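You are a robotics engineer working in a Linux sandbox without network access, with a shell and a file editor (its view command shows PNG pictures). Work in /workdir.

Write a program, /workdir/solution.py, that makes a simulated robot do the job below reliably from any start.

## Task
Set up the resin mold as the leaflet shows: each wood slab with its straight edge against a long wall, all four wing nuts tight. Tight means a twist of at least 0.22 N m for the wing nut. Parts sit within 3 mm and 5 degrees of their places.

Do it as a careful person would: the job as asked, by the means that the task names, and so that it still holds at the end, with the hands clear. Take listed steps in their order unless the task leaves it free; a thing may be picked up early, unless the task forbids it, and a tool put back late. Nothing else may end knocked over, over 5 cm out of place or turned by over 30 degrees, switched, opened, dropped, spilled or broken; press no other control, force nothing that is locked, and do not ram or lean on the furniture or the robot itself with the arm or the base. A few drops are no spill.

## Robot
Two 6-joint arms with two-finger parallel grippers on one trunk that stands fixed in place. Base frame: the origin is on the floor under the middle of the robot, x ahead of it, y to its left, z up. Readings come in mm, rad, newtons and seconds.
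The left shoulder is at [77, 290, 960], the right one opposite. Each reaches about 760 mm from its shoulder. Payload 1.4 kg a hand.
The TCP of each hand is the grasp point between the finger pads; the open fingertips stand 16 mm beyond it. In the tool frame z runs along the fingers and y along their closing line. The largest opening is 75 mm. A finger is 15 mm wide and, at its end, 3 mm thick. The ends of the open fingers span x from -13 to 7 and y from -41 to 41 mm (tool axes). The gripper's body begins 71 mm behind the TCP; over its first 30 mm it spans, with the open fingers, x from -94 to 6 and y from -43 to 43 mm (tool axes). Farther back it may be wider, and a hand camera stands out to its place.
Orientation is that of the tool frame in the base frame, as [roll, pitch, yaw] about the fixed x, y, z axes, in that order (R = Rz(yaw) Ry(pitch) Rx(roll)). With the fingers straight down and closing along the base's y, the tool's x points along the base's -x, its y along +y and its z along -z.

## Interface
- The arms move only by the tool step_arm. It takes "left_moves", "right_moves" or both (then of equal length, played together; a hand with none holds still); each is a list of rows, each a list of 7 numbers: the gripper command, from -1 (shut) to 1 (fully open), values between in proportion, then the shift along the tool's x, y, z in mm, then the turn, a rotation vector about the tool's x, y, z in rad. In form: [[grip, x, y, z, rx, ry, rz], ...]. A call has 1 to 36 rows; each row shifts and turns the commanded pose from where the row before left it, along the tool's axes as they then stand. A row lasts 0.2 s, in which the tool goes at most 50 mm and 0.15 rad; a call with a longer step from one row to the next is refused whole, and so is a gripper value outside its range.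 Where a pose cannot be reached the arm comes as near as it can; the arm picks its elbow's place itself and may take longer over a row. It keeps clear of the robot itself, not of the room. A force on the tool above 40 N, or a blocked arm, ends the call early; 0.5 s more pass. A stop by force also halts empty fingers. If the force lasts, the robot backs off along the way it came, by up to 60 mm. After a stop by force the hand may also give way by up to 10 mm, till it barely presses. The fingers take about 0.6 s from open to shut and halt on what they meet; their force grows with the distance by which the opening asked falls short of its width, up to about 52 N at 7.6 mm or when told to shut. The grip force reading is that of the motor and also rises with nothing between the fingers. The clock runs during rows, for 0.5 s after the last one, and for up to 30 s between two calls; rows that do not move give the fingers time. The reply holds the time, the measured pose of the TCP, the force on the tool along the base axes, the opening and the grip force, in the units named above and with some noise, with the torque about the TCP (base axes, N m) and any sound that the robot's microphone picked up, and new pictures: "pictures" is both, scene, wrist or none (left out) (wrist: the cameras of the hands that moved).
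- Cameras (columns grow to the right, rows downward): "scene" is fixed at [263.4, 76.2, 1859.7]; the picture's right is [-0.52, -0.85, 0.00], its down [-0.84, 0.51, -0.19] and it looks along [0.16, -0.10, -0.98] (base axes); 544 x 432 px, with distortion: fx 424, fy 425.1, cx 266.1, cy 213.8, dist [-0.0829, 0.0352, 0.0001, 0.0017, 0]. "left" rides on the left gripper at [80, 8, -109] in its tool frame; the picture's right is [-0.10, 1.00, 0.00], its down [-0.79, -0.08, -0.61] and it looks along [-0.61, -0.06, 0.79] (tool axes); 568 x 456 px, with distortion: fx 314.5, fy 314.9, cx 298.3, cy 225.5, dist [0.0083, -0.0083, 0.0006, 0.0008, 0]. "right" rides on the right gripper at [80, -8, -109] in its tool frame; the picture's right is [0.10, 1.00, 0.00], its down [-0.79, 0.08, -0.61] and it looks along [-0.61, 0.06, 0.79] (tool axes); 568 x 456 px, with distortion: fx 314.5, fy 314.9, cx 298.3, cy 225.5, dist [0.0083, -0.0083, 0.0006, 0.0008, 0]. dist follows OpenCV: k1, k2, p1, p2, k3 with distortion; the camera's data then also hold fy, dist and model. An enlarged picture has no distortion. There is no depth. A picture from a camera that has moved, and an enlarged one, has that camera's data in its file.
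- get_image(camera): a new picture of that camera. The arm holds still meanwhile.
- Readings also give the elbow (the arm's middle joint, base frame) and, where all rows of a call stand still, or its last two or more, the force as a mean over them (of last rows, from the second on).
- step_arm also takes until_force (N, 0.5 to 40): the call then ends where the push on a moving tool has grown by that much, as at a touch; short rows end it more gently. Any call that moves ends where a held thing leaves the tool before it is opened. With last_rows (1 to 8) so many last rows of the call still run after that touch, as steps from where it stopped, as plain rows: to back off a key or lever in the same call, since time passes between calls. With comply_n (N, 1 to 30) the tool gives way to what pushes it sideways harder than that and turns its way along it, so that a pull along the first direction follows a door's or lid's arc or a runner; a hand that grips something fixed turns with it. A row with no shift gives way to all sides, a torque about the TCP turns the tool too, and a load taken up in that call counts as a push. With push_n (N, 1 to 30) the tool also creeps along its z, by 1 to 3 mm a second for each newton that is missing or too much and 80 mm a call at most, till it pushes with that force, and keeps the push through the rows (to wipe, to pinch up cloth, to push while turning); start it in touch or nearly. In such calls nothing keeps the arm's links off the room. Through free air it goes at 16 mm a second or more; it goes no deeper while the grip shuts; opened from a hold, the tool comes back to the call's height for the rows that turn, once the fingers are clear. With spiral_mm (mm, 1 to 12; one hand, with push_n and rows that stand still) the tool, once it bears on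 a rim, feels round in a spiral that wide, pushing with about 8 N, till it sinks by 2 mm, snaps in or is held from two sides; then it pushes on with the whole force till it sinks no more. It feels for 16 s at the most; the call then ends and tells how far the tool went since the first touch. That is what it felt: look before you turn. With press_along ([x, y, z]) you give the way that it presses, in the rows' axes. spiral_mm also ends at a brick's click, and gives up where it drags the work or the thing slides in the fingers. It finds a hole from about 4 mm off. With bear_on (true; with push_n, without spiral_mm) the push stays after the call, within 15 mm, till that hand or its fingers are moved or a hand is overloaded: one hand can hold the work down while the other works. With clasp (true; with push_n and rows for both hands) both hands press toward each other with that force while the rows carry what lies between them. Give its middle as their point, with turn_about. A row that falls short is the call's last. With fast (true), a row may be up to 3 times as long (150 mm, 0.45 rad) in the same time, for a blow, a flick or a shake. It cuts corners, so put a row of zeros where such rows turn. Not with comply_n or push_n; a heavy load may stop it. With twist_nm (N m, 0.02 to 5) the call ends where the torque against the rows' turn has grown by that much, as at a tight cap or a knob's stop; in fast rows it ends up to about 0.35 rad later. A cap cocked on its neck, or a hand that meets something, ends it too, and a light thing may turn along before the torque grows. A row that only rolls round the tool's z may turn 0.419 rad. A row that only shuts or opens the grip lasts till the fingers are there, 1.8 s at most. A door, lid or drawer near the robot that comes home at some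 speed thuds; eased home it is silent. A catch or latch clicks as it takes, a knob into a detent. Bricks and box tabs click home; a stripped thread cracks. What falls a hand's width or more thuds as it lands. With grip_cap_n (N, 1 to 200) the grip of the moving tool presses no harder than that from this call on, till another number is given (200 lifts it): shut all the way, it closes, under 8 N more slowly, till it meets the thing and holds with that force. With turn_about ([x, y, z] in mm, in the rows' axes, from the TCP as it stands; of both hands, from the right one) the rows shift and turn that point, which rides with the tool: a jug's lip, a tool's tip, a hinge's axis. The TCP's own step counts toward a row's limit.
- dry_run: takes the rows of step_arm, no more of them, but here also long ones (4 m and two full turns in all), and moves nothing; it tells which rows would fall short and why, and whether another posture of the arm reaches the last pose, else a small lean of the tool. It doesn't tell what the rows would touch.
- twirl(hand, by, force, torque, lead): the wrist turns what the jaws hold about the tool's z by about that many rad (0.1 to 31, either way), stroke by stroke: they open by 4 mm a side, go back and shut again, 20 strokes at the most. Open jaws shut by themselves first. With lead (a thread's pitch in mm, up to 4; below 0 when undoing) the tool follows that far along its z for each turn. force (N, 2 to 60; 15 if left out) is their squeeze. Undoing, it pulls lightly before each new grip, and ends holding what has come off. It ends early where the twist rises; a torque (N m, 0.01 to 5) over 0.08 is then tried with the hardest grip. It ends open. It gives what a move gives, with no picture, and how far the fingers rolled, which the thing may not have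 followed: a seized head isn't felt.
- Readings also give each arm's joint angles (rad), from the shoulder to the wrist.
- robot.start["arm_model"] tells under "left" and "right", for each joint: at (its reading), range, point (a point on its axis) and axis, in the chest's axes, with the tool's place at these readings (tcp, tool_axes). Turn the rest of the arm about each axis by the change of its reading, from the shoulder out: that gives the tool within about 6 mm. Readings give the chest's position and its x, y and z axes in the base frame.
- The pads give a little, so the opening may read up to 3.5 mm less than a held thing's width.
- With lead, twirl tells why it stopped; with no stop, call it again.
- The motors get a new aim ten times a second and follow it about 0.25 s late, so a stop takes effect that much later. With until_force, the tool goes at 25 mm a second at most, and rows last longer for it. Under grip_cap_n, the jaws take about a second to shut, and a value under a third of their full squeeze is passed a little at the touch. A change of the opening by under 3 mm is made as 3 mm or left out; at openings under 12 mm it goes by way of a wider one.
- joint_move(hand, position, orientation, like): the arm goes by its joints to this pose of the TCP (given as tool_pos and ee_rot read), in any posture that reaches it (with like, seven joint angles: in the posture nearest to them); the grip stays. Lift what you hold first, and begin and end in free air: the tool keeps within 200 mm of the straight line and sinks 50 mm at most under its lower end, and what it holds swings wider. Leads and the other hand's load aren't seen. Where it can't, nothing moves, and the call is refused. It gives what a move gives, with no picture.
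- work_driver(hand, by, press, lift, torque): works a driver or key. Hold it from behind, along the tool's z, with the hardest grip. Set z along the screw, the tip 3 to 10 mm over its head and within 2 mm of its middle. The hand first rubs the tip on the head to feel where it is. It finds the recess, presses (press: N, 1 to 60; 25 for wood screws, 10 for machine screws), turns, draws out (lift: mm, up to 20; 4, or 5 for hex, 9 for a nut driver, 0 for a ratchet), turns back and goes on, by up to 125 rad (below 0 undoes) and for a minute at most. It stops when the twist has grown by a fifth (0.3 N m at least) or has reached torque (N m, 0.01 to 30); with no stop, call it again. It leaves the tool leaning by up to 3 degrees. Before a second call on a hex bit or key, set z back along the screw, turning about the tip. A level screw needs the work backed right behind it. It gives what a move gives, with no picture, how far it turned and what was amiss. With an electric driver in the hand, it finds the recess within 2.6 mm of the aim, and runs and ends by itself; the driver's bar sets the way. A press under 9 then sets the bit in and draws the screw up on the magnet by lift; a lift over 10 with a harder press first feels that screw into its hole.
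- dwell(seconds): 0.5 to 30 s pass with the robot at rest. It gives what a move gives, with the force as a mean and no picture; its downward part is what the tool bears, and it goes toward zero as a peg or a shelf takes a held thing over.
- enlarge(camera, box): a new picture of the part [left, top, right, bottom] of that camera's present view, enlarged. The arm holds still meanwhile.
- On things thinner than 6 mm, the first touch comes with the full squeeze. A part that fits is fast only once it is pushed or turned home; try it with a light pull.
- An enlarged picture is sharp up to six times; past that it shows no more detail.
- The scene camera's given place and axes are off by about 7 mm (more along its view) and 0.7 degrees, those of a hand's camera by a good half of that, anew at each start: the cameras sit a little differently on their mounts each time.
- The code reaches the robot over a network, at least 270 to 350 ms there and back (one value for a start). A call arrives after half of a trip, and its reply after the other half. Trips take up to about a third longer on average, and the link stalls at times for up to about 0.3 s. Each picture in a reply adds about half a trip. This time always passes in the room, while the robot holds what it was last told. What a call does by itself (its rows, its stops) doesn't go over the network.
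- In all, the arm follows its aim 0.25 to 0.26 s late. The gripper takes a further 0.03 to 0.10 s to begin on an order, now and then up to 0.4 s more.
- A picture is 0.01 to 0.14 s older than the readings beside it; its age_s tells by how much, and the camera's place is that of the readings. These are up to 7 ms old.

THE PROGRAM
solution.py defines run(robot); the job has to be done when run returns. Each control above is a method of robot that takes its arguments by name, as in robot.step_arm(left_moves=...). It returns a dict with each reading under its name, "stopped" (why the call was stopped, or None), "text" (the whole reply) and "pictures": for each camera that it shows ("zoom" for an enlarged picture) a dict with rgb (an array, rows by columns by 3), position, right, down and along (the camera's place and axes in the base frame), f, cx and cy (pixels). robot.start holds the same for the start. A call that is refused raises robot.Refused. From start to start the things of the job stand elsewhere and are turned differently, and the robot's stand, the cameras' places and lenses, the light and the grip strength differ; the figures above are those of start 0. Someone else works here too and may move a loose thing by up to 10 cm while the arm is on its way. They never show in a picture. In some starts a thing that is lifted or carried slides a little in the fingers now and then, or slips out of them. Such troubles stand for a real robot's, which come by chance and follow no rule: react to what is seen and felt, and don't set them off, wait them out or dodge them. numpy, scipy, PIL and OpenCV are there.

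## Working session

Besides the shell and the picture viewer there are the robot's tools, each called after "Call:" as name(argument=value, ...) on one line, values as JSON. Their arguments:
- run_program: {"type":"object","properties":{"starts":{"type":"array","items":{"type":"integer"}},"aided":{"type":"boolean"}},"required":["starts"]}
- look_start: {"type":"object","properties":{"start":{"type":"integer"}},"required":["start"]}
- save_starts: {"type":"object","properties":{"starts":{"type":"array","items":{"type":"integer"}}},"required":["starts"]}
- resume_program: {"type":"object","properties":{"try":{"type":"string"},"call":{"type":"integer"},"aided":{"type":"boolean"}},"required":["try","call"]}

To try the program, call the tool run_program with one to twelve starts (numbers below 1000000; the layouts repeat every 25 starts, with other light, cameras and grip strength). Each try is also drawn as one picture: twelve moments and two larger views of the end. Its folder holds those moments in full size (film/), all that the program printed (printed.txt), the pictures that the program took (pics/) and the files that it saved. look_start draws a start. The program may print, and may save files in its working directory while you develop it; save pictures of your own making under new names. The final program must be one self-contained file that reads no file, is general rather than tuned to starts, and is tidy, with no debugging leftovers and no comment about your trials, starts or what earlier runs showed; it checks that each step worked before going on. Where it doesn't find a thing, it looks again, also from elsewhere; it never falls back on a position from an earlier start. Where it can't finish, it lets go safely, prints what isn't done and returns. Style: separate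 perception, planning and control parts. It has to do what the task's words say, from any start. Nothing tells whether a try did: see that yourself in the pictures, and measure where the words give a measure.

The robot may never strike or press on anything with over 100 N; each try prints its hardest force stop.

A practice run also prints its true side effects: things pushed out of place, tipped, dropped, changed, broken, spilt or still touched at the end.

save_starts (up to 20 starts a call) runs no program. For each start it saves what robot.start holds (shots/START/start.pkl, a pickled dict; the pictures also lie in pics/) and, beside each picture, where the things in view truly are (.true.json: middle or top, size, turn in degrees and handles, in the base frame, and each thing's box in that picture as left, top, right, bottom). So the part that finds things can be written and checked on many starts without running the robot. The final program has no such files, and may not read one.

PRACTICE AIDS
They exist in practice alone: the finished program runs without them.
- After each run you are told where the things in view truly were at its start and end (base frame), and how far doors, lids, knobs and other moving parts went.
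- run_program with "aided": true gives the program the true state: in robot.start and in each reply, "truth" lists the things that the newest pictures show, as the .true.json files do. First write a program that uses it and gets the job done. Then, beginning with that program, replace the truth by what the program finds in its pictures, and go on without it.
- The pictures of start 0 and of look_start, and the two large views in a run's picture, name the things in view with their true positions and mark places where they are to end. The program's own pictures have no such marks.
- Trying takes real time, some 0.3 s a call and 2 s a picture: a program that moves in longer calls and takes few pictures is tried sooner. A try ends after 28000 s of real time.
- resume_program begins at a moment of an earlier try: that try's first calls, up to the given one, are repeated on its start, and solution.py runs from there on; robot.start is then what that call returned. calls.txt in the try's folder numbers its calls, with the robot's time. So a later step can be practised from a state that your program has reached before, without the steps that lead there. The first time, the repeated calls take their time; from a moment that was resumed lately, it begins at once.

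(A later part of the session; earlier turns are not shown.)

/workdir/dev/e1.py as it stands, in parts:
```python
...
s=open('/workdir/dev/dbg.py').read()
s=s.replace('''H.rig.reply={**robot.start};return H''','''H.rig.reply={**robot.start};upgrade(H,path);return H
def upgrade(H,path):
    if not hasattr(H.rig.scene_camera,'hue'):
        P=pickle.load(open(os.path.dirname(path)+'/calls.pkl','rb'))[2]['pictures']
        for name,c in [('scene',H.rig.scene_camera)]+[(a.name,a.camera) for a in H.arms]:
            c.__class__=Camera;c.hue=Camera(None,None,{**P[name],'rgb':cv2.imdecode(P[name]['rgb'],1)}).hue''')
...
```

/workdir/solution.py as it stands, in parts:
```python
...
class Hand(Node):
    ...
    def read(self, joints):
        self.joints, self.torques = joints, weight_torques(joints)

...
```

```bash
cd /workdir; cat src/g_control.py src/i_job.py
```

```text
# ======================================================================================
# Control: the arms
# ======================================================================================
STIFFNESS = np.array([80.0, 80.0, 80.0, 12.0, 10.0, 10.0])  # N m per rad
STICTION = np.array([3.5, 12.0, 7.0, 6.0, 4.5, 5.0]) / 1000  # how far a joint's aim leads it
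MOST_SAG = np.array([0.03, 0.09, 0.11, 0.08, 0.04, 0.06])


class Mishap(Exception):
    """A step did not work out."""


class Arm:
    """One arm with its gripper and camera. Poses are true ones, as the belief has them."""

    def __init__(self, rig, name):
        self.rig, self.name, start, belief = rig, name, rig.reply, rig.world.belief
        foot = pose(position=np.add(start["chest position"], (60, 300 * SIDE[name], 0)))
        self.hand = belief.add(Hand(foot), Hand.SPREAD)
        picture = start["pictures"][name]
        self.camera = belief.add(Camera(self.hand, inv(self.read_pose()) @ picture_pose(picture), picture), spread(3.5, 0.3))
        self.note_readings()
        self.aim, self.order = self.joints, self.opening
        self.sag, self.stuck = np.zeros(6), np.zeros(6)
        self.fingers_seen, self.load, self.parked = False, None, False

    def reading(self, what):
        return self.rig.reply[f"{self.name}_{what}"]

    def read_pose(self):
        return pose(Rotation.from_euler("xyz", self.reading("ee_rot")).as_matrix(), self.reading("tool_pos"))

    def note_readings(self):
        self.joints = arm_joints(inv(self.hand.foot) @ self.read_pose())[0]
        self.opening = self.reading("grip_width")
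        self.hand.read(self.joints)

    @property
    def pose(self):
        return self.hand.pose

    def rows(self, aims, pace, turn_pace, ease):
        """Rows of step_arm that lead through the aims of the joints; eased ones keep the soft arm from swinging."""
        def steps(path):
            frames = [arm_chain(joints)[2] for joints in path]
            return [difference(inv(a) @ b, np.eye(4)) for a, b in zip(frames, frames[1:])]

        path = [self.aim]
        for aim in aims:
            for count in itertools.count(1 + int(np.abs(aim - path[-1])[1:4].max() * 300 / pace)):
                stage = np.linspace(path[-1], aim, count + 1)
                if all(norm(step[:3]) <= pace and norm(step[3:]) <= turn_pace for step in steps(stage)):
                    break
            path.extend(stage[1:])
        if ease:
            marks = np.arange(len(path))
            progress = np.convolve(np.pad(marks, 2, "edge"), np.ones(3) / 3, "valid")
            path = np.array([np.interp(progress, marks, column) for column in np.transpose(path)]).T
        grip = float(np.clip(2 * self.order / FULL_OPENING - 1, -1, 1))
        return [[grip, *map(float, step)] for step in steps(path)]

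    def drive(self, aims, pace=35.0, turn_pace=0.13, look=False, opening=None, ease=False, **options):
        """Leads the joints' aim through the given values, once the fingers are at the opening if one is given."""
        rows, aims, self.parked = [], [bent(aim, 0.33) for aim in aims], False
        if opening is not None:
            self.order = opening
            rows = self.rows([self.aim], pace, turn_pace, False)
        if aims:
            rows += self.rows(aims, pace, turn_pace, ease)
        for first in range(0, len(rows), 36):
            pictures = "wrist" if look and first + 36 >= len(rows) else "none"
            reply = self.rig.call("step_arm", **{self.name + "_moves": rows[first:first + 36]}, pictures=pictures, **options)
            if reply["stopped"]:
                self.aim, self.stuck = self.joints, np.zeros(6)
                if "twist_nm" in options and "torque" in reply["stopped"]:
                    return
                raise Mishap(f"the {self.name} arm was stopped: {reply['stopped']}")
        self.aim = aims[-1] if aims else self.aim

    def lead(self, start, end):
        """By how much the aim must lead for the joints to go from start to end against friction."""
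        return np.clip(self.stuck + 3 * (end - start), -STICTION, STICTION)

    def travel(self, path, learn=0.7, **options):
        """Moves freely through the joint readings of the path."""
        aims, start = [], self.joints
        for joints in path:
            self.stuck = self.lead(start, joints)
            aims.append(joints + self.sag + self.stuck)
            start = joints
        self.drive(aims, ease=True, **options)
        if norm((arm_chain(path[-1])[2] - arm_chain(self.joints)[2])[:3, 3]) > 35:
            self.aim, self.sag, self.stuck = self.joints, np.zeros(6), np.zeros(6)
            raise Mishap(f"the {self.name} arm did not get where it was sent")
        self.sag = np.clip(self.sag + learn * (path[-1] - self.joints), -MOST_SAG, MOST_SAG)

    def press(self, poses, force=(0, 0, 0), **options):
        """Leads the tool through the poses, with the aim beyond them by what gives the force, in N."""
        aims, start = [], self.joints
        for tool, push in zip(poses, np.broadcast_to(force, (len(poses), 3))):
            joints = self.hand.joints_for(tool)
            points, axes, frame = arm_chain(joints)
            self.stuck, start = self.lead(start, joints), joints
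            aims.append(joints + self.sag + self.stuck + np.cross(axes, frame[:3, 3] - points) @ push / 1000 / STIFFNESS)
        self.drive(aims, **options)

    def relax(self, **options):
        """Brings the aim back to where the tool is, so that it stops pressing."""
        self.stuck = np.zeros(6)
        self.drive([self.joints + self.sag], **options)

    def line(self, start, end, step=25.0):
        """Joint readings along the straight way between two poses."""
        way = difference(end, start)
        count = max(1, int(np.ceil(max(norm(way[:3]) / step, norm(way[3:]) / 0.12))))
        return [self.hand.joints_for(blend(start, end, (i + 1) / count)) for i in range(count)]

    def move(self, *targets, **options):
        """Moves freely along straight ways through the poses."""
        starts = (self.pose, *targets)
        self.travel([joints for a, b in zip(starts, targets) for joints in self.line(a, b)], **options)

    def miss(self, target):
        return difference(target, self.pose)

    def settle(self, target, across=0.8, along=1.5, tries=4, turn=0.012):
        """Corrects till the tool is within so many mm of the pose, sideways and in height."""
        for _ in range(tries):
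            miss = self.miss(target)
            if norm(miss[:2]) < across and abs(miss[2]) < along and norm(miss[3:]) < turn:
                break
            self.move(target, learn=0.5)

    def set_opening(self, opening):
        self.drive([], opening=opening)

    @property
    def twist(self):
        """The torque against a clockwise turn of the hanging tool, in N m."""
        return self.reading("ft_torque")[2]

    def carrying(self, frame):
        """The tool's pose that puts what it holds at the frame."""
        return frame @ inv(self.load.state)

    def points(self):
        """Points all over the hand and what it holds, in the tool's axes."""
        points = hand_points(round(max(self.order, self.opening)))
        if self.load is None:
            return points
        return np.vstack([points, apply(self.load.state, np.vstack([self.load.shape.sole, self.load.shape.sole * 0.4]))])

    def screens(self):
        """What of the hand hides things from its camera."""
        return [(self.pose, hand_solids(round(self.opening)), 1.5 if self.fingers_seen else 7.0)]

    def calibrate_camera(self, sight):
        """Finds where the camera sits, from the open fingertips in its picture."""
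        belief = self.rig.world.belief
        before = belief.save()
        tips = [Body(FingerShape(side), self.hand, pose(position=(0, side * self.opening / 2, 0))) for side in (-1, 1)]
        fit(belief, sight.views, self.camera, tips, reaches=(20, 12, 6, 3, 2.5))
        self.fingers_seen = min(tip.support for tip in tips) > 0.85
        if not self.fingers_seen:
            belief.restore(before)

    def body_screens(self):
        """What of the arm hides things from other cameras."""
        points = apply(self.hand.true_foot, arm_chain(self.joints)[0])
        joints = [points[0] - 150 * UP, *points[1:5], apply(self.pose, (-30, 0, -70)), self.camera.pose[:3, 3]]
        links = [Solid(np.vstack([a + box(*[(-42, 42)] * 3), b + box(*[(-42, 42)] * 3)])) for a, b in zip(joints, joints[1:])]
        return [(np.eye(4), links, 0.0), (self.pose, hand_solids(round(self.opening)), 5.0)]


class Rig:
    """The robot with its two arms and three cameras."""

    def __init__(self, robot, world):
        self.robot, self.world, self.reply = robot, world, robot.start
        self.arms = [Arm(self, name) for name in SIDE]
        picture = robot.start["pictures"]["scene"]
        self.scene_camera = world.belief.add(Camera(None, picture_pose(picture), picture), spread(8, 0.6))

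    def call(self, control, **arguments):
        try:
            reply = getattr(self.robot, control)(**arguments)
        except self.robot.Refused as refusal:
            raise Mishap(f"{control} was refused: {refusal}") from refusal
        if "left_tool_pos" in reply:
            self.reply = reply
            for arm in self.arms:
                arm.note_readings()
        return reply

    def picture(self, camera):
        return View(self.call("get_image", camera=camera)["pictures"][camera])

    def enlarged(self, camera, view, centre, times):
        """An enlarged picture round a pixel of the camera's whole view."""
        size = view.size / times
        corner = np.clip(centre - size / 2, 0, view.size - size)
        box_ = [int(value) for value in (*corner, *(corner + size))]
        return View(self.robot.enlarge(camera=camera, box=box_)["pictures"]["zoom"])

    def scene_sight(self, area=None, grain=1.1):
        """The scene camera's picture, with enlarged ones of about grain mm a pixel that cover the points of the area."""
        view = self.picture("scene")
        screens = [screen for arm in self.arms for screen in arm.body_screens()]
        sight = Sight(self.scene_camera, [view], lambda: list(screens))
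        if area is None:
            return sight
        local = apply(inv(self.scene_camera.pose), area)
        times = np.clip(np.median(local[:, 2]) / view.focal[0] / grain, 1.5, 6)
        pixels = view.project(local)
        pixels, size = pixels[view.shows(pixels, 0)], view.size / times
        while len(pixels) > 0.02 * len(area):
            corner = pixels[pixels[:, 1].argmin()]
            band = pixels[pixels[:, 1] < corner[1] + size[1] - 6]
            centre = np.array([band[:, 0].min(), corner[1]]) - 3 + size / 2
            sight.views.append(self.enlarged("scene", view, centre, times))
            pixels = pixels[(np.abs(pixels - centre) > size / 2 - 2).any(axis=1)]
        return sight

    def hand_sight(self, arm, close_up=None, times=3.0):
        """The picture that came with the arm's last move, or a new one, and an enlarged one round a point."""
        picture = self.reply["pictures"].get(arm.name)
        views = [View(picture) if picture else self.picture(arm.name)]
        if close_up is not None:
            views.append(self.enlarged(arm.name, views[0], views[0].project(apply(inv(arm.camera.pose), close_up)), times))
        self.world.belief.forget(arm.hand, Hand.PLAY_SPREAD, Hand.PLAY)
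        arm.hand.state = arm.hand.state * (np.arange(len(arm.hand.state)) < Hand.PLAY.start)
        return Sight(arm.camera, views, arm.screens)



# ======================================================================================
# The job
# ======================================================================================
SLAB_GAP = 14.0  # room for a finger between a slab and its wall
ENTRY = {LONG_WALL: STUD_TOP - PLATE_TOP, SHORT_WALL: WALL_HEIGHT, WALNUT: WALL_HEIGHT, MAPLE: WALL_HEIGHT,
         BAR: STUD_TOP - PLATE_TOP - WALL_HEIGHT, NUT: STUD_TOP - BAR_TOP}
MOST_TRIES = 8


class Job(Handler):
    """The leaflet's steps in their order."""

    def __init__(self, robot):
        super().__init__(robot)
        self.home, self.done, self.trouble = None, 0, None

    def steps(self):
        yield "finding the parts", self.explore
        yield "the near long wall", functools.partial(self.mount, LONG_WALL, NEAR_WALL)
        yield "the far long wall", functools.partial(self.mount, LONG_WALL, FAR_WALL)
        for place in SHORT_WALL_PLACES:
            yield "a short wall", functools.partial(self.mount, SHORT_WALL, place)
        for shape, place in SLAB_PLACES.items():
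            yield f"the {shape.name}", functools.partial(self.mount, shape, slid(place, 0, SLAB_GAP, 0))
            yield f"the {shape.name} against its wall", functools.partial(self.close_gap, shape)
        for place in BAR_PLACES:
            yield "a clamp bar", functools.partial(self.mount, BAR, place)
        for place in NUT_PLACES:
            yield "a wing nut", functools.partial(self.fasten, place)
        yield "putting the mold back", lambda: self.move_base(self.home, 26)

    def explore(self):
        sight = self.survey()
        if self.base.parent is None:
            self.search(BASE)
        if self.base.parent is None:
            raise Mishap("the base was not found")
        self.calibrate()
        self.world.find_outline(sight)
        self.world.find_leaflet(sight)
        self.home = self.base.pose

    # ---- making room ----
    def berth(self):
        """Where the base is to be while parts are fitted."""
        berth = near_berth(self.world, self.base.pose[1, 3])
        return self.base.pose if berth is None else berth

    def move_base(self, goal, slack=14.0):
        """Slides the base to within slack mm of the goal, once nothing lies in its way."""
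        for _ in range(8):
            if norm(difference(goal, self.base.pose) * [1, 1, 0, 0, 0, 100]) < slack:
                return
            if self.world.lost():
                self.survey()
            zone = swept_zone(self.base.pose, goal)
            in_the_way = in_zone(self.world, zone)
            if in_the_way:
                self.carry_off(in_the_way, zone)
            else:
                self.tow(goal, 0.43 * slack)
        raise Mishap("the base did not get to its place")

    def carry_off(self, bodies, zone):
        plan = self.pick(bodies, [], [zone])
        if plan is not None:
            self.set_down(plan.arm, plan.place)

    def make_way(self, body):
        """Does something about a part that no hand can take: moves what is too near it, or pulls it nearer."""
        world, zone = self.world, surround(body.shape, body.pose, 45)
        for other in in_zone(world, zone):
            if (other is not body and holds(self.arms, Relief(world, [other]), body.pose, grasps(body.shape))
                    and plan_transfer(world, self.arms, other, [], [zone])):
                return self.carry_off([other], zone)
        boxed_in = holds(self.arms, Relief(world, world.group(self.base)), body.pose, grasps(body.shape))
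        berth = plan_retreat(world, self.arms, body) if boxed_in else None
        return self.rake(body) if berth is None else self.tow(berth)

    # ---- the steps ----
    def pick(self, bodies, goals, zones, arms=None):
        """Takes the part that is best carried toward a goal and returns the plan; or makes way for one and returns None."""
        plans = [plan_transfer(self.world, self.arms, body, goals, zones, arms) for body in bodies]
        plan = cheapest([(plan.cost, plan) for plan in plans if plan])
        if plan is not None:
            log('plan', plan.body.shape.name, plan.arm.name, plan.final, plan.cost, plan.body.pose[:2, 3], plan.place[:2, 3])
            plan.grasp.cost += 2  # if it fails, others come first
            self.take(plan.arm, plan.body, plan.grasp)
            plan.grasp.cost -= 2
        elif any(holds(self.arms, Relief(self.world), body.pose, grasps(body.shape)) for body in bodies):
            raise Mishap(f"there is no room to put the {bodies[0].shape.name} down")
        else:
            self.make_way(min(bodies, key=lambda body: body.pose[0, 3]))
        return plan

    def locate(self, shape):
        """Looks for what is lost; all over for a part that fell, and for one of this shape if no other is at hand."""
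        world = self.world
        if world.lost():
            self.survey()
        for kind in KIT:
            if any(body.fallen or (kind is shape and not world.loose(shape)) for body in world.lost(kind)):
                self.search(kind)
        if not world.loose(shape):
            raise Mishap(f"no loose {shape.name} was found")

    def stand_up(self, body, zone):
        """Does the next thing that gets a lying part back on its underside."""
        nut, giver = body.shape.kind is NUT, self.arms[int(body.pose[1, 3] < 0)]
        goals = tipped_up(self.world, body, [zone]) if nut else meeting_poses(self.world, giver, body.shape)
        plan = self.pick([body], goals, [zone], None if nut else [giver])
        if plan is not None:
            finish = self.set_down if not plan.final else self.tip_up if nut else self.hand_over
            finish(plan.arm, plan.place)

    def fetch(self, shape, places, arms=None):
        """Gets a part into a hand that can bring it to one of the places on the base; returns the plan and that place."""
        for _ in range(8):
            self.locate(shape)
            zone, goals = swept_zone(self.base.pose, self.berth()), [self.base.pose @ place for place in places]
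            on_the_mold = in_zone(self.world, surround(BASE, self.base.pose, -4))
            upright = [body for body in self.world.loose(shape) if body.shape is shape]
            if on_the_mold:
                self.carry_off(on_the_mold, zone)
            elif not upright:
                self.stand_up(self.world.loose(shape)[0], zone)
            elif (plan := self.pick(upright, goals, [zone], arms)) is not None:
                if plan.final:
                    return plan, next(place for place, goal in zip(places, goals) if goal is plan.place)
                self.set_down(plan.arm, plan.place)
        raise Mishap(f"no way was found to bring a {shape.name}")

    def mount(self, shape, place):
        if self.world.mounted(LONG_WALL) and norm(difference(self.berth(), self.base.pose) * [1, 0, 0, 0, 0, 100]) > 40:
            self.move_base(self.berth())
        plan, local = self.fetch(shape, [place @ flat(0, 0, 0, turn) for turn in np.arange(0, 6, shape.period)])
        self.insert(plan.arm, local, ENTRY[shape])
        self.leave_mounted(plan.arm, local, release_opening(plan.grasp))

    def close_gap(self, shape):
        slab, x = self.world.mounted(shape)[0], 0.0
        for _ in range(4):
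            self.nudge(slab, x)
            off = self.offset(slab, SLAB_PLACES[shape])
            if off[1] + abs(off[5]) * shape.length / 2 < 1.6:
                return
            x = 40 * np.sign(off[5]) * (abs(off[5]) > 0.004)
        raise Mishap(f"the {shape.name} does not lie against its wall")

    def fasten(self, place):
        """Puts a nut on the stud unless one is there, and turns it till it is tight."""
        if screwing_strain(self.arms, self.base.pose) > 1.3:
            self.move_base(screwing_berth(self.world, self.arms))
        stud = self.base.pose @ place
        arm = min(self.arms, key=lambda arm: plan_strokes(arm.hand, stud)[0])
        middle = plan_strokes(arm.hand, stud)[1]
        nut = next((nut for nut in self.world.mounted(NUT) if norm(self.offset(nut, place)[:2]) < 20), None)
        if nut is None:
            nut = self.start_nut(arm, place, middle + np.pi / 2)
        else:
            arm.order = ROUND_WINGS
            self.go_over(arm, self.round_hub(nut, middle), 30)
            self.watch_nut(arm, nut)
            if nut.support < 0.5:
                self.world.lose(nut)
                raise Mishap("the nut is no longer on its stud")
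            self.lower(arm, self.round_hub(nut, self.along_wings(nut, middle)), NUT.top + 5)
        self.screw(arm, nut, middle)
        self.let_go(arm, ROUND_WINGS)
        self.rise(arm)
        self.watch_nut(arm, nut)
        if self.offset(nut, place)[2] > 2.5:
            raise Mishap("the nut is not down on its bar")

    def start_nut(self, arm, place, yaw):
        """Brings a nut onto the stud's tip, with the tool at this yaw, and keeps hold of it."""
        nut = self.fetch(NUT, [place @ flat(0, 0, 0, yaw + turn) for turn in (0, np.pi)], [arm])[0].body
        local = place @ flat(0, 0, 0, yaw + yaw_of(pose(DOWN) @ nut.state))
        self.insert(arm, local, ENTRY[NUT])
        self.world.attach(nut, self.base, raised(local, self.offset(nut, local)[2]), spread([0.2, 0.2, 0.7], [0.3, 0.3, 3]))
        arm.load = None
        return nut

    def persist(self, step):
        """Tries a step till it works; tells whether it did."""
        for attempt in range(MOST_TRIES):
            try:
                if attempt:
                    self.free_hands()
                step()
                return True
            except Exception as trouble:  # whatever it was, the next try begins from free hands
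                self.trouble = trouble
                log('MISHAP', trouble if isinstance(trouble, Mishap) else traceback.format_exc())
        return False

    def withdraw(self):
        self.free_hands()
        for arm in self.arms:
            self.park(arm)

    def work(self):
        steps = list(self.steps())
        while self.done < len(steps):
            checkpoint(self, '%02d' % self.done); log('STEP', self.done, steps[self.done][0])
            if not self.persist(steps[self.done][1]):
                print(f"Not done, as {self.trouble}:", ", ".join(name for name, _ in steps[self.done:]))
                break
            self.done += 1
        self.persist(self.withdraw)


def run(robot):
    Job(robot).work()
```

```bash
cd /workdir; head -c 29000 src/h_handling.py
```

```text
# ======================================================================================
# Control: looking, taking, carrying and fitting
# ======================================================================================
IN_HAND = spread([1.5, 0.5, 1.5], [0.7, 2.0, 0.7])
CREEP = spread([0.8, 0.1, 0.8], [0.15, 1.0, 0.15])
SLIP = spread([10, 0.5, 6], [1, 8, 1])
PUSHED = on_plane(30, 8)
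QUICK = dict(pace=46, turn_pace=0.143)
ROLLING = dict(fast=True, pace=15, turn_pace=0.3)
THREAD_PITCH = 1.25
TIGHT = 0.6  # N m as read: well over the twist that is asked for, with the wrist's friction on top
ROUND_WINGS = 54.0  # the opening at which the fingers pass the wings


class Handler:
    """The skills that the job is made of."""

    def __init__(self, robot):
        self.world = World()
        self.rig = Rig(robot, self.world)
        self.arms, self.base = self.rig.arms, self.world.base

    # ---- looking ----
    def look(self, arm, doubts=None, wide=False, close_up=None):
        """Updates the map from the hand's camera; looks once more if little agrees, as the arm may have swung."""
        world, doubts = self.world, dict(doubts or {})
        if arm.load is not None:
            world.belief.loosen(arm.load, CREEP)
            doubts[arm.load] = SLIP
        before = world.belief.save()
        for again in (False, True):
            if again:
                world.belief.restore(before)
                self.rig.call("dwell", seconds=0.5)
            sight = self.rig.hand_sight(arm, close_up)
            if not arm.fingers_seen and arm.load is None and arm.opening > 40:
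                arm.calibrate_camera(sight)
                before = world.belief.save()
            world.update(sight, doubts, wide)
            log_look(self, arm, sight)
            seen, share = world.agreement()
            if share > 0.6 or seen < 30:
                break
        if share > 0.5 and arm.load is None:
            missing = world.drop_missing()
            if missing: log('  MISSING', [b.shape.name for b in missing])
            world.discover(sight, {body.shape for body in missing})
        return sight

    def survey(self):
        """Parks the arms and searches the scene camera's pictures for what is lost."""
        world, rig = self.world, self.rig
        for arm in self.arms:
            self.park(arm)
        if world.outline is None:
            world.find_outline(rig.scene_sight())
        area = np.array([(x, y, world.level + 10) for x in range(230, 800, 20) for y in range(-560, 740, 20)])
        sight = rig.scene_sight(area[world.on_table(area) > 25])
        if world.known():
            world.update(sight, {self.base: PUSHED})
            world.drop_missing()
        world.discover(sight)
        world.refine(sight)
        log('survey', 'lost', [b.shape.name for b in world.lost()])
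        return sight

    def search(self, shape):
        """Looks for a lost part: with the scene camera, then all over the table with those of the hands."""
        count = len(self.world.lost(shape))
        for body in self.world.lost(shape):
            body.fallen = True
        self.survey()
        for arm in self.arms:
            for tool in lookouts(arm.hand):
                if len(self.world.lost(shape)) < count:
                    return
                arm.order = FULL_OPENING
                self.go_over(arm, tool, 0)
                self.world.discover(self.look(arm), [shape], least=0.62)

    def calibrate(self):
        """Looks at the parts from several postures of each arm, which tells how its readings are off."""
        centre = self.base.pose[:3, 3]
        for arm in self.arms:
            for count, (back, aside, height, lean, roll) in enumerate(
                    [(170, 40, 220, 12, 0), (170, 270, 220, 10, 0), (130, 170, 140, 5, 75), (150, 120, 140, 5, -75),
                     (120, 20, 130, 22, 20)]):
                point = centre + [-back, SIDE[arm.name] * aside, height]
                tool = drawn_in(arm.hand, hanging(arm.hand, point, rad(lean), rad(roll)))
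                arm.travel([arm.hand.joints_for(tool)], look=True, **QUICK)
                sight = self.look(arm, wide=count < 2)
                if count < 2:
                    self.world.discover(sight)
            self.park(arm)

    # ---- moving ----
    def park(self, arm):
        if not arm.parked:
            tool = parking_pose(arm.hand, self.rig.scene_camera.pose[:3, 3])
            arm.travel(route(arm.hand, Relief(self.world), arm.points(), tool), **QUICK)
            arm.parked = True

    def go_over(self, arm, tool, least):
        """Brings the hand, clear of everything, to at least so many mm over a pose."""
        for other in self.arms:
            if other is not arm:
                self.park(other)
        relief, points = Relief(self.world), arm.points()
        above = hover(arm.hand, relief, points, tool, least)
        if above is None:
            raise Mishap("there is no room over the place")
        arm.travel(route(arm.hand, relief, points, above), look=True, **({} if arm.load else QUICK))

    def rise(self, arm, least=30):
        """Lifts the hand till it is clear of everything."""
        start = arm.pose
        aboves = [hover(arm.hand, Relief(self.world), arm.points(), start, least),
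                  *(drawn_in(arm.hand, raised(start, height)) for height in (90, 60, 30)), raised(start, 30)]
        above = next(above for above in aboves if above is not None)
        arm.move(raised(start, 0.6 * (above - start)[2, 3]), above, pace=20, look=True)

    def lower(self, arm, tool, height):
        """Brings the fingertips down from so high over a pose, between things."""
        over = raised(tool, height)
        arm.move(over, pace=20)
        arm.settle(over, 1.5, 3.0, 2)
        log('  over', deg6(arm.miss(over)))
        if norm(arm.miss(over)[:2]) > 7:
            raise Mishap("the fingers did not get over their place")
        arm.move(tool, pace=10, learn=0)
        if arm.miss(tool)[2] < -2.5:
            arm.move(raised(tool, max(-4, arm.miss(tool)[2] / 2)), pace=10, learn=0)
        log('  lower', deg6(arm.miss(tool)))
        if arm.miss(tool)[2] < -5:
            raise Mishap("the fingers did not get down")

    # ---- taking and letting go ----
    def sight_part(self, arm, body, tool, opening):
        """Looks at a part from over a pose of the tool, and returns that pose as the part is then seen."""
        world, shape, expected, arm.order = self.world, body.shape, body.pose, opening
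        self.go_over(arm, tool, 40)
        watched, nut = self.base if body.parent is self.base else body, shape.kind is NUT
        world.belief.loosen(watched, on_plane(2, 2))
        sight = self.look(arm, {watched: PUSHED}, close_up=body.pose[:3, 3] if nut else None)
        least = 0.75 if body.fallen else 0.68 if nut else 0.5
        if watched is body and body.parent is not None and not world.confirms(body, least):
            world.find_again(sight, body)
        moved = difference(body.pose, expected)
        if body.parent is None or body.shape is not shape or norm(moved[:3]) > 15 or norm(moved[3:]) > 0.3:
            raise Mishap(f"the {shape.name} is not where it was")
        tool = body.pose @ inv(expected) @ tool
        if norm((arm.hand.pose_at(arm.hand.joints_for(tool)) - tool)[:3, 3]) > 1.5:
            raise Mishap(f"the {shape.name} lies beyond the reach of this grasp")
        return tool

    def grip(self, arm, body, grasp, frame):
        """Shuts the fingers on a part that is at the frame."""
        arm.set_opening(0)
        log('  shut', arm.opening, grasp.width)
        rough = body.shape.kind is NUT and not (body.shape is NUT and grasp.exact)
        if arm.opening < 1.2 or (abs(arm.opening + 0.6 - grasp.width) > 3 and not rough):
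            raise Mishap(f"the fingers did not close on the {body.shape.name}")
        local = inv(grasp.tool)
        local = nudged(local, difference(inv(arm.pose) @ frame, local) * [1, 0, 1, 0, 1, 0])
        self.world.attach(body, arm.hand, local, IN_HAND)
        arm.load, body.shape = body, grasp.shape

    def take(self, arm, body, grasp):
        tool = self.sight_part(arm, body, body.pose @ grasp.tool, grasp.opening)
        try:
            self.lower(arm, tool, body.shape.top)
            self.grip(arm, body, grasp, body.pose)
        except Mishap:
            self.world.lose(body, fallen=True)
            raise
        self.rise(arm)
        self.check_load(arm)
        log('  held', deg6(difference(body.state, inv(grasp.tool))))

    def check_load(self, arm, doubts=None):
        if arm.opening < 1.2:
            raise Mishap(f"the {arm.load.shape.name} slipped from the fingers")
        self.look(arm, doubts)

    def let_go(self, arm, opening):
        arm.relax()
        arm.set_opening(opening)
        arm.load = None

    def set_down(self, arm, place):
        body = arm.load
        self.go_over(arm, arm.carrying(place), 20)
        self.check_load(arm)
        arm.move(arm.carrying(raised(place, 5)), pace=15)
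        for force in (2, 4):
            arm.press([arm.carrying(place)], (0, 0, -force), pace=4)
            if (body.pose - place)[2, 3] < 2.5:
                break
        log('  down', deg6(difference(body.pose, place)))
        frame = body.pose
        self.let_go(arm, 52 if body.shape.kind is NUT else arm.opening + 16)
        self.world.lay(body, frame, 2, 1.5)
        self.rise(arm)
        sight = self.look(arm, {body: on_plane(6, 4)})
        if body.shape.kind is NUT and body.parent is not None and not self.world.confirms(body, 0.75):
            self.world.find_again(sight, body)

    def tip_up(self, arm, place):
        """Lets go of a lying nut in a pose from which it drops onto its underside."""
        nut = arm.load
        self.world.attach(nut, arm.hand, inv(arm.pose) @ nut.upright_pose, 2 * IN_HAND)
        place, nut.shape = place @ nut.shape.upright, NUT
        self.set_down(arm, place)

    def back_off(self, arm, opening):
        self.let_go(arm, opening)
        arm.move(slid(arm.pose, z=-60), pace=20)

    def hand_over(self, giver, place):
        """Passes a lying part to the other hand, which takes it by its proper sides and stands it on the table."""
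        body, taker = giver.load, next(arm for arm in self.arms if arm is not giver)
        self.go_over(giver, giver.carrying(place), 0)
        self.check_load(giver)
        grasp = plan_handover(giver, taker)
        if grasp is None:
            raise Mishap(f"the other hand cannot take the {body.shape.name}")
        tool, taker.order = body.upright_pose @ grasp.tool, grasp.opening
        taker.travel(route(taker.hand, Relief(self.world), taker.points(), slid(tool, z=-70)))
        try:
            taker.move(slid(tool, z=-35), pace=20)
            taker.move(tool, pace=10, learn=0, look=True)
            log('  meet', deg6(taker.miss(tool)), grasp.tool[0, 3])
            self.grip(taker, body, grasp, body.upright_pose)
        except Mishap:
            self.back_off(taker, grasp.opening)
            self.park(taker)
            raise
        self.world.belief.loosen(body, 2 * IN_HAND)
        self.back_off(giver, giver.opening + 10)
        self.park(giver)
        self.put_away(taker)
        self.world.lose(body)

    def rake(self, body):
        """Pulls a part that is out of reach nearer."""
        plan = plan_rake(self.world, self.arms, body)
        if plan is None:
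            self.world.lose(body, fallen=True)
            raise Mishap(f"the {body.shape.name} is out of reach")
        arm, start, end = plan
        way = (end - start)[:3, 3]
        start = self.sight_part(arm, body, start, 50)
        self.lower(arm, start, body.shape.top)
        arm.press([shifted(start, way * share) for share in np.linspace(0.1, 1, 10)], way / norm(way), pace=12)
        moved = (arm.pose - start)[:3, 3] * [1, 1, 0]
        arm.move(shifted(arm.pose, -way / norm(way) * (6 + body.shape.height)), pace=15, learn=0)
        self.world.lay(body, shifted(body.pose, moved * max(0, 1 - 10 / norm(moved))), 12, 10)
        self.rise(arm, 60)
        self.look(arm, {body: PUSHED})
        log('  raked', moved, body.support)

    def put_away(self, arm):
        """Sets what the hand holds down on the nearest free piece of table."""
        relief, fingers = Relief(self.world), hand_points(round(min(FULL_OPENING, arm.opening + 16)))
        options = [(strain(arm.hand, arm.carrying(place)) + norm(difference(place, arm.load.pose) * np.repeat([0.01, 1], 3)), place)
                   for place in free_places(self.world, relief, arm.load.shape)
                   if relief.clearance(apply(arm.carrying(place), fingers), 4) > 1]
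        place = cheapest(options)
        if place is None:
            raise Mishap(f"there is no place to put the {arm.load.shape.name} down")
        self.set_down(arm, place)

    def free_hands(self):
        """After a mishap: puts down what is still held, and lifts the hands clear."""
        for arm in self.arms:
            if arm.load is not None:
                arm.set_opening(0)
            if arm.load is not None and arm.opening < 1.2:
                log('  ALERT dropped', arm.load.shape.name, arm.load.pose[:3, 3])
                self.world.lose(arm.load, fallen=True)
                arm.load = None
            if arm.load is not None:
                arm.relax()
                self.rise(arm, 15)
                self.put_away(arm)
            elif not arm.parked:
                self.let_go(arm, min(FULL_OPENING, arm.opening + 8))
                self.rise(arm, 0)

    # ---- fitting ----
    def offset(self, body, local):
        """How a part lies against a place on the base, in the place's axes."""
        return difference(inv(self.base.pose @ local) @ body.pose, np.eye(4))

    def line_up(self, arm, local, height):
        """Brings what the hand holds to just over a place on the base, by sight."""
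        self.go_over(arm, arm.carrying(self.base.pose @ local), height + 12)
        self.world.belief.loosen(self.base, on_plane(1, 0.5))
        self.check_load(arm, {self.base: PUSHED})
        if not self.world.confirms(self.base, 0.5):
            raise Mishap("the base is not where it was")
        for _ in range(4):
            arm.move(arm.carrying(self.base.pose @ raised(local, height)), pace=10, learn=0.5, look=True)
            self.check_load(arm)
            off = self.offset(arm.load, raised(local, height))
            log('  line', deg6(off))
            if norm(off[:2]) < 1.4 and abs(off[2]) < 3 and norm(off[3:]) < 0.012:
                break

    def work_in(self, arm, local, entry, force=2.5):
        """Bears lightly on the rim and circles ever wider till the part sinks in.

        The aim makes up for any drift, and leads a part that goes between others toward its end that has dipped in.
        """
        place, bias = self.base.pose @ raised(local, entry), np.zeros(6)
        angles = np.linspace(0, 4 * np.pi, 13)
        circling = np.c_[np.cos(angles), np.sin(angles), np.zeros((13, 3)), rad(0.3) * np.sin(1.5 * angles)]
        circling *= np.minimum(1, 3 * np.sin(angles / 4))[:, None]
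        for radius in (1.5, 2, 2.5, 3, 3.5, 4, 5):
            twists = bias + radius * circling - [0, 0, 3, 0, 0, 0]
            arm.press([arm.carrying(nudged(place, twist)) for twist in twists], (0, 0, -force))
            off = difference(arm.load.pose, place)
            log('  work', deg6(self.offset(arm.load, raised(local, entry))))
            if off[2] < (-3.5 if arm.load.shape is NUT else -5):
                return True
            bias -= off * [1, 1, 0, 0, 0, 0.5]
            if not arm.load.shape.holes:
                bias[:2] -= np.clip(200 * arm.load.pose[2, 0], -2.5, 2.5) * arm.load.pose[:2, 0]
        return False

    def push_home(self, arm, local):
        body, place = arm.load, self.base.pose @ local
        for force in (2, 5, 8):
            heights = [*np.arange(self.offset(body, local)[2] - 3, 0, -4), 0, 0, 0]
            arm.press([arm.carrying(place @ flat(0, 0, z, 0.006 * (-1) ** i)) for i, z in enumerate(heights)], (0, 0, -force))
            log('  home', deg6(self.offset(body, local)))
            if self.offset(body, local)[2] < 2.5:
                return True
        return False

    def insert(self, arm, local, entry):
        """Brings what the hand holds into its place, which it enters from so many mm above."""
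        for _ in range(2):
            self.line_up(arm, local, entry + 4)
            if self.work_in(arm, local, entry) and (arm.load.shape is NUT or self.push_home(arm, local)):
                return
            arm.relax()
            self.rise(arm, 10)
        raise Mishap(f"the {arm.load.shape.name} did not go in")

    def leave_mounted(self, arm, local, opening):
        body = arm.load
        self.let_go(arm, opening)
        play = on_plane(2, 1) if body.shape in SLAB_PLACES else on_plane(0.5, 0.3)
        for other in self.world.mounted():
            self.world.belief.loosen(other, on_plane(0.25, 0.1))
        self.world.attach(body, self.base, local, play)
        self.world.belief.loosen(self.base, on_plane(1.5, 0.5))
        self.rise(arm)
        self.look(arm, {self.base: on_plane(6, 3)} | ({body: 3 * play} if body.shape in SLAB_PLACES else {}))
        log('  mounted', body.shape.name, deg6(self.offset(body, local)), body.seen, body.support)
        if body.seen > 40 and body.support < 0.35:
            self.world.lose(body, fallen=True)
            raise Mishap(f"the {body.shape.name} is not in its place")

    def nudge(self, slab, x):
        """Pushes a slab against its wall with the shut fingers."""
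        plan = plan_nudge(self.world, self.arms, slab, x)
        if plan is None:
            raise Mishap(f"there is no room beside the {slab.shape.name}")
        arm, start, end = plan
        way = (end - start)[:3, 3]
        start = self.sight_part(arm, slab, start, 0)
        self.lower(arm, start, WALL_HEIGHT)
        arm.press([shifted(start, way * share) for share in (0.2, 0.4, 0.6, 0.8, 0.9, 1, 1)], 2.5 * way / norm(way))
        log('  nudge', deg6(arm.miss(shifted(start, way))))
        arm.press([shifted(start, way - 9 * way / norm(way))], pace=8)
        self.world.attach(slab, self.base, slid(SLAB_PLACES[slab.shape], 0, 1, 0), on_plane(2.5, 1.2))
        self.world.belief.loosen(self.base, on_plane(1.5, 0.5))
        self.rise(arm, 50)
        self.look(arm, {slab: on_plane(6, 2)})
        log('  nudged', deg6(self.offset(slab, SLAB_PLACES[slab.shape])), slab.seen, slab.support)

    def tow(self, goal, slack=6.0):
        """Slides the base over the table to within slack mm of the goal, holding a part that is mounted on it."""
        world, base = self.world, self.base
        plan = plan_tow(world, self.arms, goal)
        if plan is None:
            raise Mishap("the base is out of reach")
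        arm, handle, grasp = plan
        self.lower(arm, self.sight_part(arm, handle, handle.pose @ grasp.tool, grasp.opening), handle.shape.top)
        arm.set_opening(0)
        grip, effort = inv(base.pose) @ arm.pose, 3.0 + len(world.mounted()) / 2
        try:
            for _ in range(14):
                start, end = arm.pose, goal @ grip
                way = (end - start)[:3, 3] * [1, 1, 0]
                log('  tow', way[:2], effort, deg6(arm.miss(end))[2:])
                if norm(way) < slack:
                    break
                start, share = raised(start, (end - start)[2, 3]), min(1, 60 / norm(way))
                arm.press([blend(start, end, share * i / 8) for i in range(1, 9)], effort * way / norm(way), pace=15)
                lag = (blend(start, end, share) - arm.pose)[:3, 3] @ way / norm(way)
                effort = np.clip(effort + 0.12 * lag, 2, 25)
        finally:
            world.lay(base, arm.pose @ inv(grip), 5, 2)
        self.let_go(arm, grasp.width + 10)
        self.rise(arm)
        self.look(arm, {base: PUSHED}, wide=True)
        log('  towed', deg6(difference(base.pose, goal)))

    # ---- screwing ----
    def round_hub(self, nut, yaw):
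        """The tool's pose round the hub of a nut that is on its stud, at a yaw in the base's axes."""
        x, y, z = nut.state[:3, 3]
        return self.base.pose @ flat(x, y, max(z, BAR_TOP) + Grasp.TIP_HEIGHTS[NUT] + FINGERTIP, yaw) @ pose(DOWN)

    def tool_yaw(self, arm, middle):
        return middle + wrap(yaw_of(inv(self.base.pose) @ arm.pose @ pose(DOWN)) - middle)

    def along_wings(self, nut, middle):
        """The yaw at which a stroke round the middle one starts, with the fingers along the wings."""
        return middle + 0.3 + wrap(yaw_of(nut.state) - middle - 0.3, np.pi)

    def stroke(self, arm, nut, middle):
        """Grips the hub and turns it to a quarter turn past the middle yaw; tells whether the nut came tight."""
        first, last, bearing = self.tool_yaw(arm, middle), middle - np.pi / 2, (0, 0, -1.5)
        speed = ROLLING if nut.state[2, 3] > BAR_TOP + 1.2 else dict(pace=15, turn_pace=0.14)
        yaws = np.linspace(first, last, 2 + int(abs(first - last) / 0.27))
        arm.press([self.round_hub(nut, yaw) for yaw in yaws[1:]], bearing, opening=0, twist_nm=0.3, **speed)
        if not 10 < arm.opening < 24:
            raise Mishap("the fingers are not on the nut's hub")
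        yaw = self.tool_yaw(arm, middle)
        while yaw > last + 0.1 and arm.twist < TIGHT:
            yaw = max(last, yaw - 0.18)
            arm.press([self.round_hub(nut, yaw)], bearing, turn_pace=0.1)
            log('    twist', np.degrees(yaw - self.tool_yaw(arm, middle)), arm.twist * 100)
        turn = self.tool_yaw(arm, middle) - first
        nut.state = nut.state @ flat(0, 0, THREAD_PITCH * turn / (2 * np.pi), turn)
        log('  stroke', nut.state[2, 3] - BAR_TOP, np.degrees(turn), arm.opening, deg6(arm.miss(self.round_hub(nut, yaw)))[:3], arm.twist * 100)
        return arm.twist >= TIGHT

    def screw(self, arm, nut, middle):
        """Runs the nut between the fingers down its stud in half turns, till it is tight."""
        for count in range(30):
            if self.stroke(arm, nut, middle):
                return
            look, yaws = count % 4 == 0, np.linspace(self.tool_yaw(arm, middle), self.along_wings(nut, middle), 10)
            arm.travel([arm.hand.joints_for(self.round_hub(nut, yaw)) for yaw in yaws[1:]], opening=ROUND_WINGS,
                       look=look, fast=True, pace=20, turn_pace=0.41)
            if look:
                self.watch_nut(arm, nut)
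            start = self.round_hub(nut, self.along_wings(nut, middle))
            arm.settle(start, 2.0, 1.5, 2, turn=0.1)
            if norm(arm.miss(start)[:3]) > 6:
                raise Mishap("the fingers did not get back round the nut")
        raise Mishap("the nut does not come tight")

    def watch_nut(self, arm, nut):
        """Sees how the wings of a nut on its stud stand, and how far down it is."""
        world, before = self.world, nut.state
        world.belief.loosen(self.base, on_plane(0.5, 0.2))
        sight = self.look(arm, {self.base: on_plane(8, 3)}, close_up=nut.pose[:3, 3])
        world.align_wings(sight, nut)
        world.belief.loosen(nut, spread([0, 0, 0.7], [0, 0, 5]))
        world.refine(sight, (4, 2.5))
        log('  nut seen', nut.state[2, 3] - BAR_TOP, deg6(difference(nut.state, before)), nut.seen, nut.support)
```

```bash
cd /workdir; cat dev/dbg.py; python -c "import pyflakes" ; python -c "import pycodestyle"; python -c "import black"; awk 'length>120 && $0 !~ /^ *log\(/ {print FILENAME":"FNR": "length}' src/*.py | wc -l
```

```text
import pickle,time,traceback,io,os
np.set_printoptions(precision=1,suppress=True,linewidth=200)
LOGF=open('log.txt','w');REC=None
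def log(*a):
    print('%3d'%(REC.n if REC else 0),*['%.1f'%x if isinstance(x,float) else x for x in a],file=LOGF,flush=True)
class Recorder:
    """keeps all replies so that the program can be replayed offline"""
    def __init__(s,robot,n=0):
        global REC
        REC=s;s.r=robot;s.start=robot.start;s.Refused=robot.Refused;s.f=open('calls.pkl','wb');s.n=n;s.keep('start',{},robot.start)
    def keep(s,name,k,reply):
        d=dict(reply);d['pictures']={c:{**p,'rgb':cv2.imencode('.png',p['rgb'])[1]} for c,p in reply.get('pictures',{}).items()}
        pickle.dump((name,k,d),s.f);s.f.flush()
    def __getattr__(s,name):
        def f(**k):
            r=getattr(s.r,name)(**k);s.n+=1;s.keep(name,k,r)
            t=r.get('text','')
            for line in t.split('\n'):
                if any(w in line.lower() for w in ('sound','thud','click','short','slip','stopp')): log('   text:',line[:200])
            return r
        return f
def deg6(t): return np.asarray(t)*[1,1,1,57.3,57.3,57.3]
def log_look(H,arm,sight):
    W=H.world
    log('   look',arm.name[0],'%.0f %.2f'%W.agreement(),' '.join('%s %.0f %.2f'%(b.shape.name[:3],b.seen,b.support) for b in W.bodies if b.seen and b.support<.7))
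    os.makedirs('ov',exist_ok=True);ims=[]
    for v in sight.views:
        im=cv2.resize(v.rgb.astype(np.uint8),None,fx=2,fy=2,interpolation=cv2.INTER_CUBIC)
        for b in W.known():
            T=inv(arm.camera.pose)@b.pose;P=apply(T,b.shape.edges(inv(T)[:3,3])[0]);P=P[P[:,2]>20]
            for p in v.project(P)[::2]: cv2.circle(im,(int(round(p[0]*2+.5)),int(round(p[1]*2+.5))),1,(255,0,0) if b is arm.load else (255,255,0),-1)
        ims.append(cv2.resize(im,(1136,912)))
    cv2.imwrite('ov/%03d.jpg'%REC.n,np.hstack(ims)[:,:,::-1],[1,80])
class Pick(pickle.Pickler):
    def persistent_id(s,o):
        if isinstance(o,Recorder): return 'REC'
        if isinstance(o,type) and globals().get(o.__name__) is o: return o.__name__
        if isinstance(o,Shape):
            k=[k for k,v in globals().items() if v is o.kind][0]
            return k if o is o.kind else 'LYING[%s][%d]'%(k,LYING[o.kind].index(o))
class Unpick(pickle.Unpickler):
    def persistent_load(s,k): return eval(k,globals())
def checkpoint(H,name):
    Pick(open('cp_%s.pkl'%name,'wb')).dump((REC.n,H));log('checkpoint',name)
def restore(robot,path):
    R=Recorder(robot);n,H=Unpick(open(path,'rb')).load();R.n=n;H.rig.reply={**robot.start};upgrade(H,path);return H
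def upgrade(H,path):
    if not hasattr(H.rig.scene_camera,'hue'):
        P=pickle.load(open(os.path.dirname(path)+'/calls.pkl','rb'))[2]['pictures']
        for name,c in [('scene',H.rig.scene_camera)]+[(a.name,a.camera) for a in H.arms]:
            c.__class__=Camera;c.hue=Camera(None,None,{**P[name],'rgb':cv2.imdecode(P[name]['rgb'],1)}).hue
class TapeThenLive:
    """recorded replies up to a call, then the live robot"""
    def __init__(s,robot,run,first,last):
        s.r=robot;s.Refused=robot.Refused;s.i=first;s.last=last;s.c={};f=open('/workdir/runs/%s/calls.pkl'%run,'rb')
        for i in range(last+1):
            x=pickle.load(f)
            if i>=first: s.c[i]=x
        s.start=s.decode(s.c[first][2])
    def decode(s,d): return {**d,'pictures':{c:{**p,'rgb':cv2.imdecode(p['rgb'],1)} for c,p in d.get('pictures',{}).items()}}
    def __getattr__(s,name):
        def f(**k):
            s.i+=1
            if s.i>s.last: return getattr(s.r,name)(**k)
            assert s.c[s.i][0]==name;return s.decode(s.c[s.i][2])
        return f
def restore_to(robot,run,cp,call):
    p='/workdir/runs/%s/cp_%s.pkl'%(run,cp);n=Unpick(open(p,'rb')).load()[0]
    return restore(TapeThenLive(robot,run,n,call),p)
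25Traceback (most recent call last):
  File "<string>", line 1, in <module>
    import pyflakes
ModuleNotFoundError: No module named 'pyflakes'
Traceback (most recent call last):
  File "<string>", line 1, in <module>
    import pycodestyle
ModuleNotFoundError: No module named 'pycodestyle'
Traceback (most recent call last):
  File "<string>", line 1, in <module>
    import black
ModuleNotFoundError: No module named 'black'
```

```bash
cd /workdir; cat > dev/final.py <<'E'
"""Builds the final solution from src/ without the debugging statements."""
import glob, re, sys, ast, collections
parts = []
for f in sorted(glob.glob('/workdir/src/[a-z]_*.py')):
    lines = [l for l in open(f).read().split('\n')
             if not re.match(r'\s*(log\(|log_look\(|checkpoint\(|if missing: log\()', l)]
    parts.append('\n'.join(lines).strip('\n'))
src = '\n\n\n'.join(parts) + '\n'
out = sys.argv[1] if len(sys.argv) > 1 else '/workdir/solution.py'
open(out, 'w').write(src)
tree = ast.parse(src)
for i, l in enumerate(src.split('\n'), 1):
    if len(l) > 120 or l != l.rstrip(): print('long', i, len(l), l.strip()[:60])
if '\n\n\n\n' in src: print('too many blanks')
names = collections.Counter(re.findall(r'[A-Za-z_]\w*', src))
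for node in ast.walk(tree):
    if isinstance(node, (ast.FunctionDef, ast.ClassDef)) and names[node.name] < 2: print('unused', node.name)
    if isinstance(node, ast.Attribute) and isinstance(node.ctx, ast.Store):
        if not any(isinstance(n, ast.Attribute) and n.attr == node.attr and isinstance(n.ctx, ast.Load) for n in ast.walk(tree)): print('unread attr', node.attr)
    if isinstance(node, ast.FunctionDef):
        stores = {n.id for n in ast.walk(node) if isinstance(n, ast.Name) and isinstance(n.ctx, ast.Store)} | {a.arg for a in node.args.args}
        loads = {n.id for n in ast.walk(node) if isinstance(n, ast.Name) and isinstance(n.ctx, ast.Load)}
        for n in stores - loads - {'_', 'self'}: print('unused local', node.name, n)
top = {n.name for n in tree.body if isinstance(n, (ast.FunctionDef, ast.ClassDef))}
top |= {n.id for s in tree.body if isinstance(s, ast.Assign) for t in s.targets for n in ast.walk(t) if isinstance(n, ast.Name)}
loads = {n.id for n in ast.walk(tree) if isinstance(n, ast.Name) and isinstance(n.ctx, ast.Load)}
print('unused top', top - loads - {'run'})
for node in ast.walk(tree):
    if isinstance(node, ast.FunctionDef):
        stores = {n.id for n in ast.walk(node) if isinstance(n, ast.Name) and isinstance(n.ctx, ast.Store)} | {a.arg for a in node.args.args}
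        if stores & top: print('shadows', node.name, stores & top)
import builtins
allstores = {n.id for n in ast.walk(tree) if isinstance(n, ast.Name) and isinstance(n.ctx, ast.Store)} | {a.arg for n in ast.walk(tree) if isinstance(n, ast.arguments) for a in n.args + n.kwonlyargs + [x for x in (n.vararg, n.kwarg) if x]} | {n.name for n in ast.walk(tree) if isinstance(n, (ast.FunctionDef, ast.ClassDef, ast.ExceptHandler))}
print('undefined', loads - allstores - set(dir(builtins)) - {'np', 'cv2', 'functools', 'itertools', 'ndimage', 'ConvexHull', 'Rotation'})
print(len(src.split('\n')), 'lines')
E
python dev/final.py /tmp/final.py
```

```text
long 345 122 return [Solid(apply(self.upright, prism(circle(x, 0, self.FO
long 997 121 scores = cv2.filter2D(patch, -1, mask / mask.sum() - rim / r
long 1008 121 patch = cv2.warpAffine(cv2.GaussianBlur(view.rgb, (0, 0), 0.
long 1198 124 if share > 0.75 and all(self.confirms(body, 0.86 if isinstan
long 1289 124 places = [*hints, *self.propose(sight, shape, False), *(self
long 1291 132 trials += [self.try_place(sight, lost[0], shape, place @ fla
long 1325 122 self.outline = table_outline(TopView(sight.views, sight.came
long 1506 122 and world.on_table(apply(place, rectangle(shape.length / 2, 
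long 1516 127 return {hold: costs[hold] for hold in sorted((hold for group
long 1606 122 for arm, side, offset, lean in itertools.product(arms, (-1, 
long 1663 129 if any(cv2.pointPolygonTest(zone, (float(x), float(y)), Fals
long 1689 124 options.append((3 * screwing_strain(arms, berth) + abs(berth
long 1699 123 berth, zone = base.pose, cv2.convexHull(np.vstack([surround(
long 1739 125 self.camera = belief.add(Camera(self.hand, inv(self.read_pos
long 1790 125 reply = self.rig.call("step_arm", **{self.name + "_moves": r
long 1822 121 aims.append(joints + self.sag + self.stuck + np.cross(axes, 
long 1869 121 return np.vstack([points, apply(self.load.state, np.vstack([
long 1889 126 links = [Solid(np.vstack([a + box(*[(-42, 42)] * 3), b + box
long 1924 121 """The scene camera's picture, with enlarged ones of about g
long 1947 123 views.append(self.enlarged(arm.name, views[0], views[0].proj
long 2207 132 options = [(strain(arm.hand, arm.carrying(place)) + norm(dif
long 2274 126 arm.press([arm.carrying(place @ flat(0, 0, z, 0.006 * (-1) *
long 2481 124 """Takes the part that is best carried toward a goal and ret
long 2515 122 """Gets a part into a hand that can bring it to one of the p
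long 2578 124 self.world.attach(nut, self.base, raised(local, self.offset(
unused local table_outline count
unused run
unused local edges eye
unused local watch_nut before
unused top {'turned'}
shadows arm_chain {'hanging'}
shadows project {'bent'}
undefined set()
2611 lines
```

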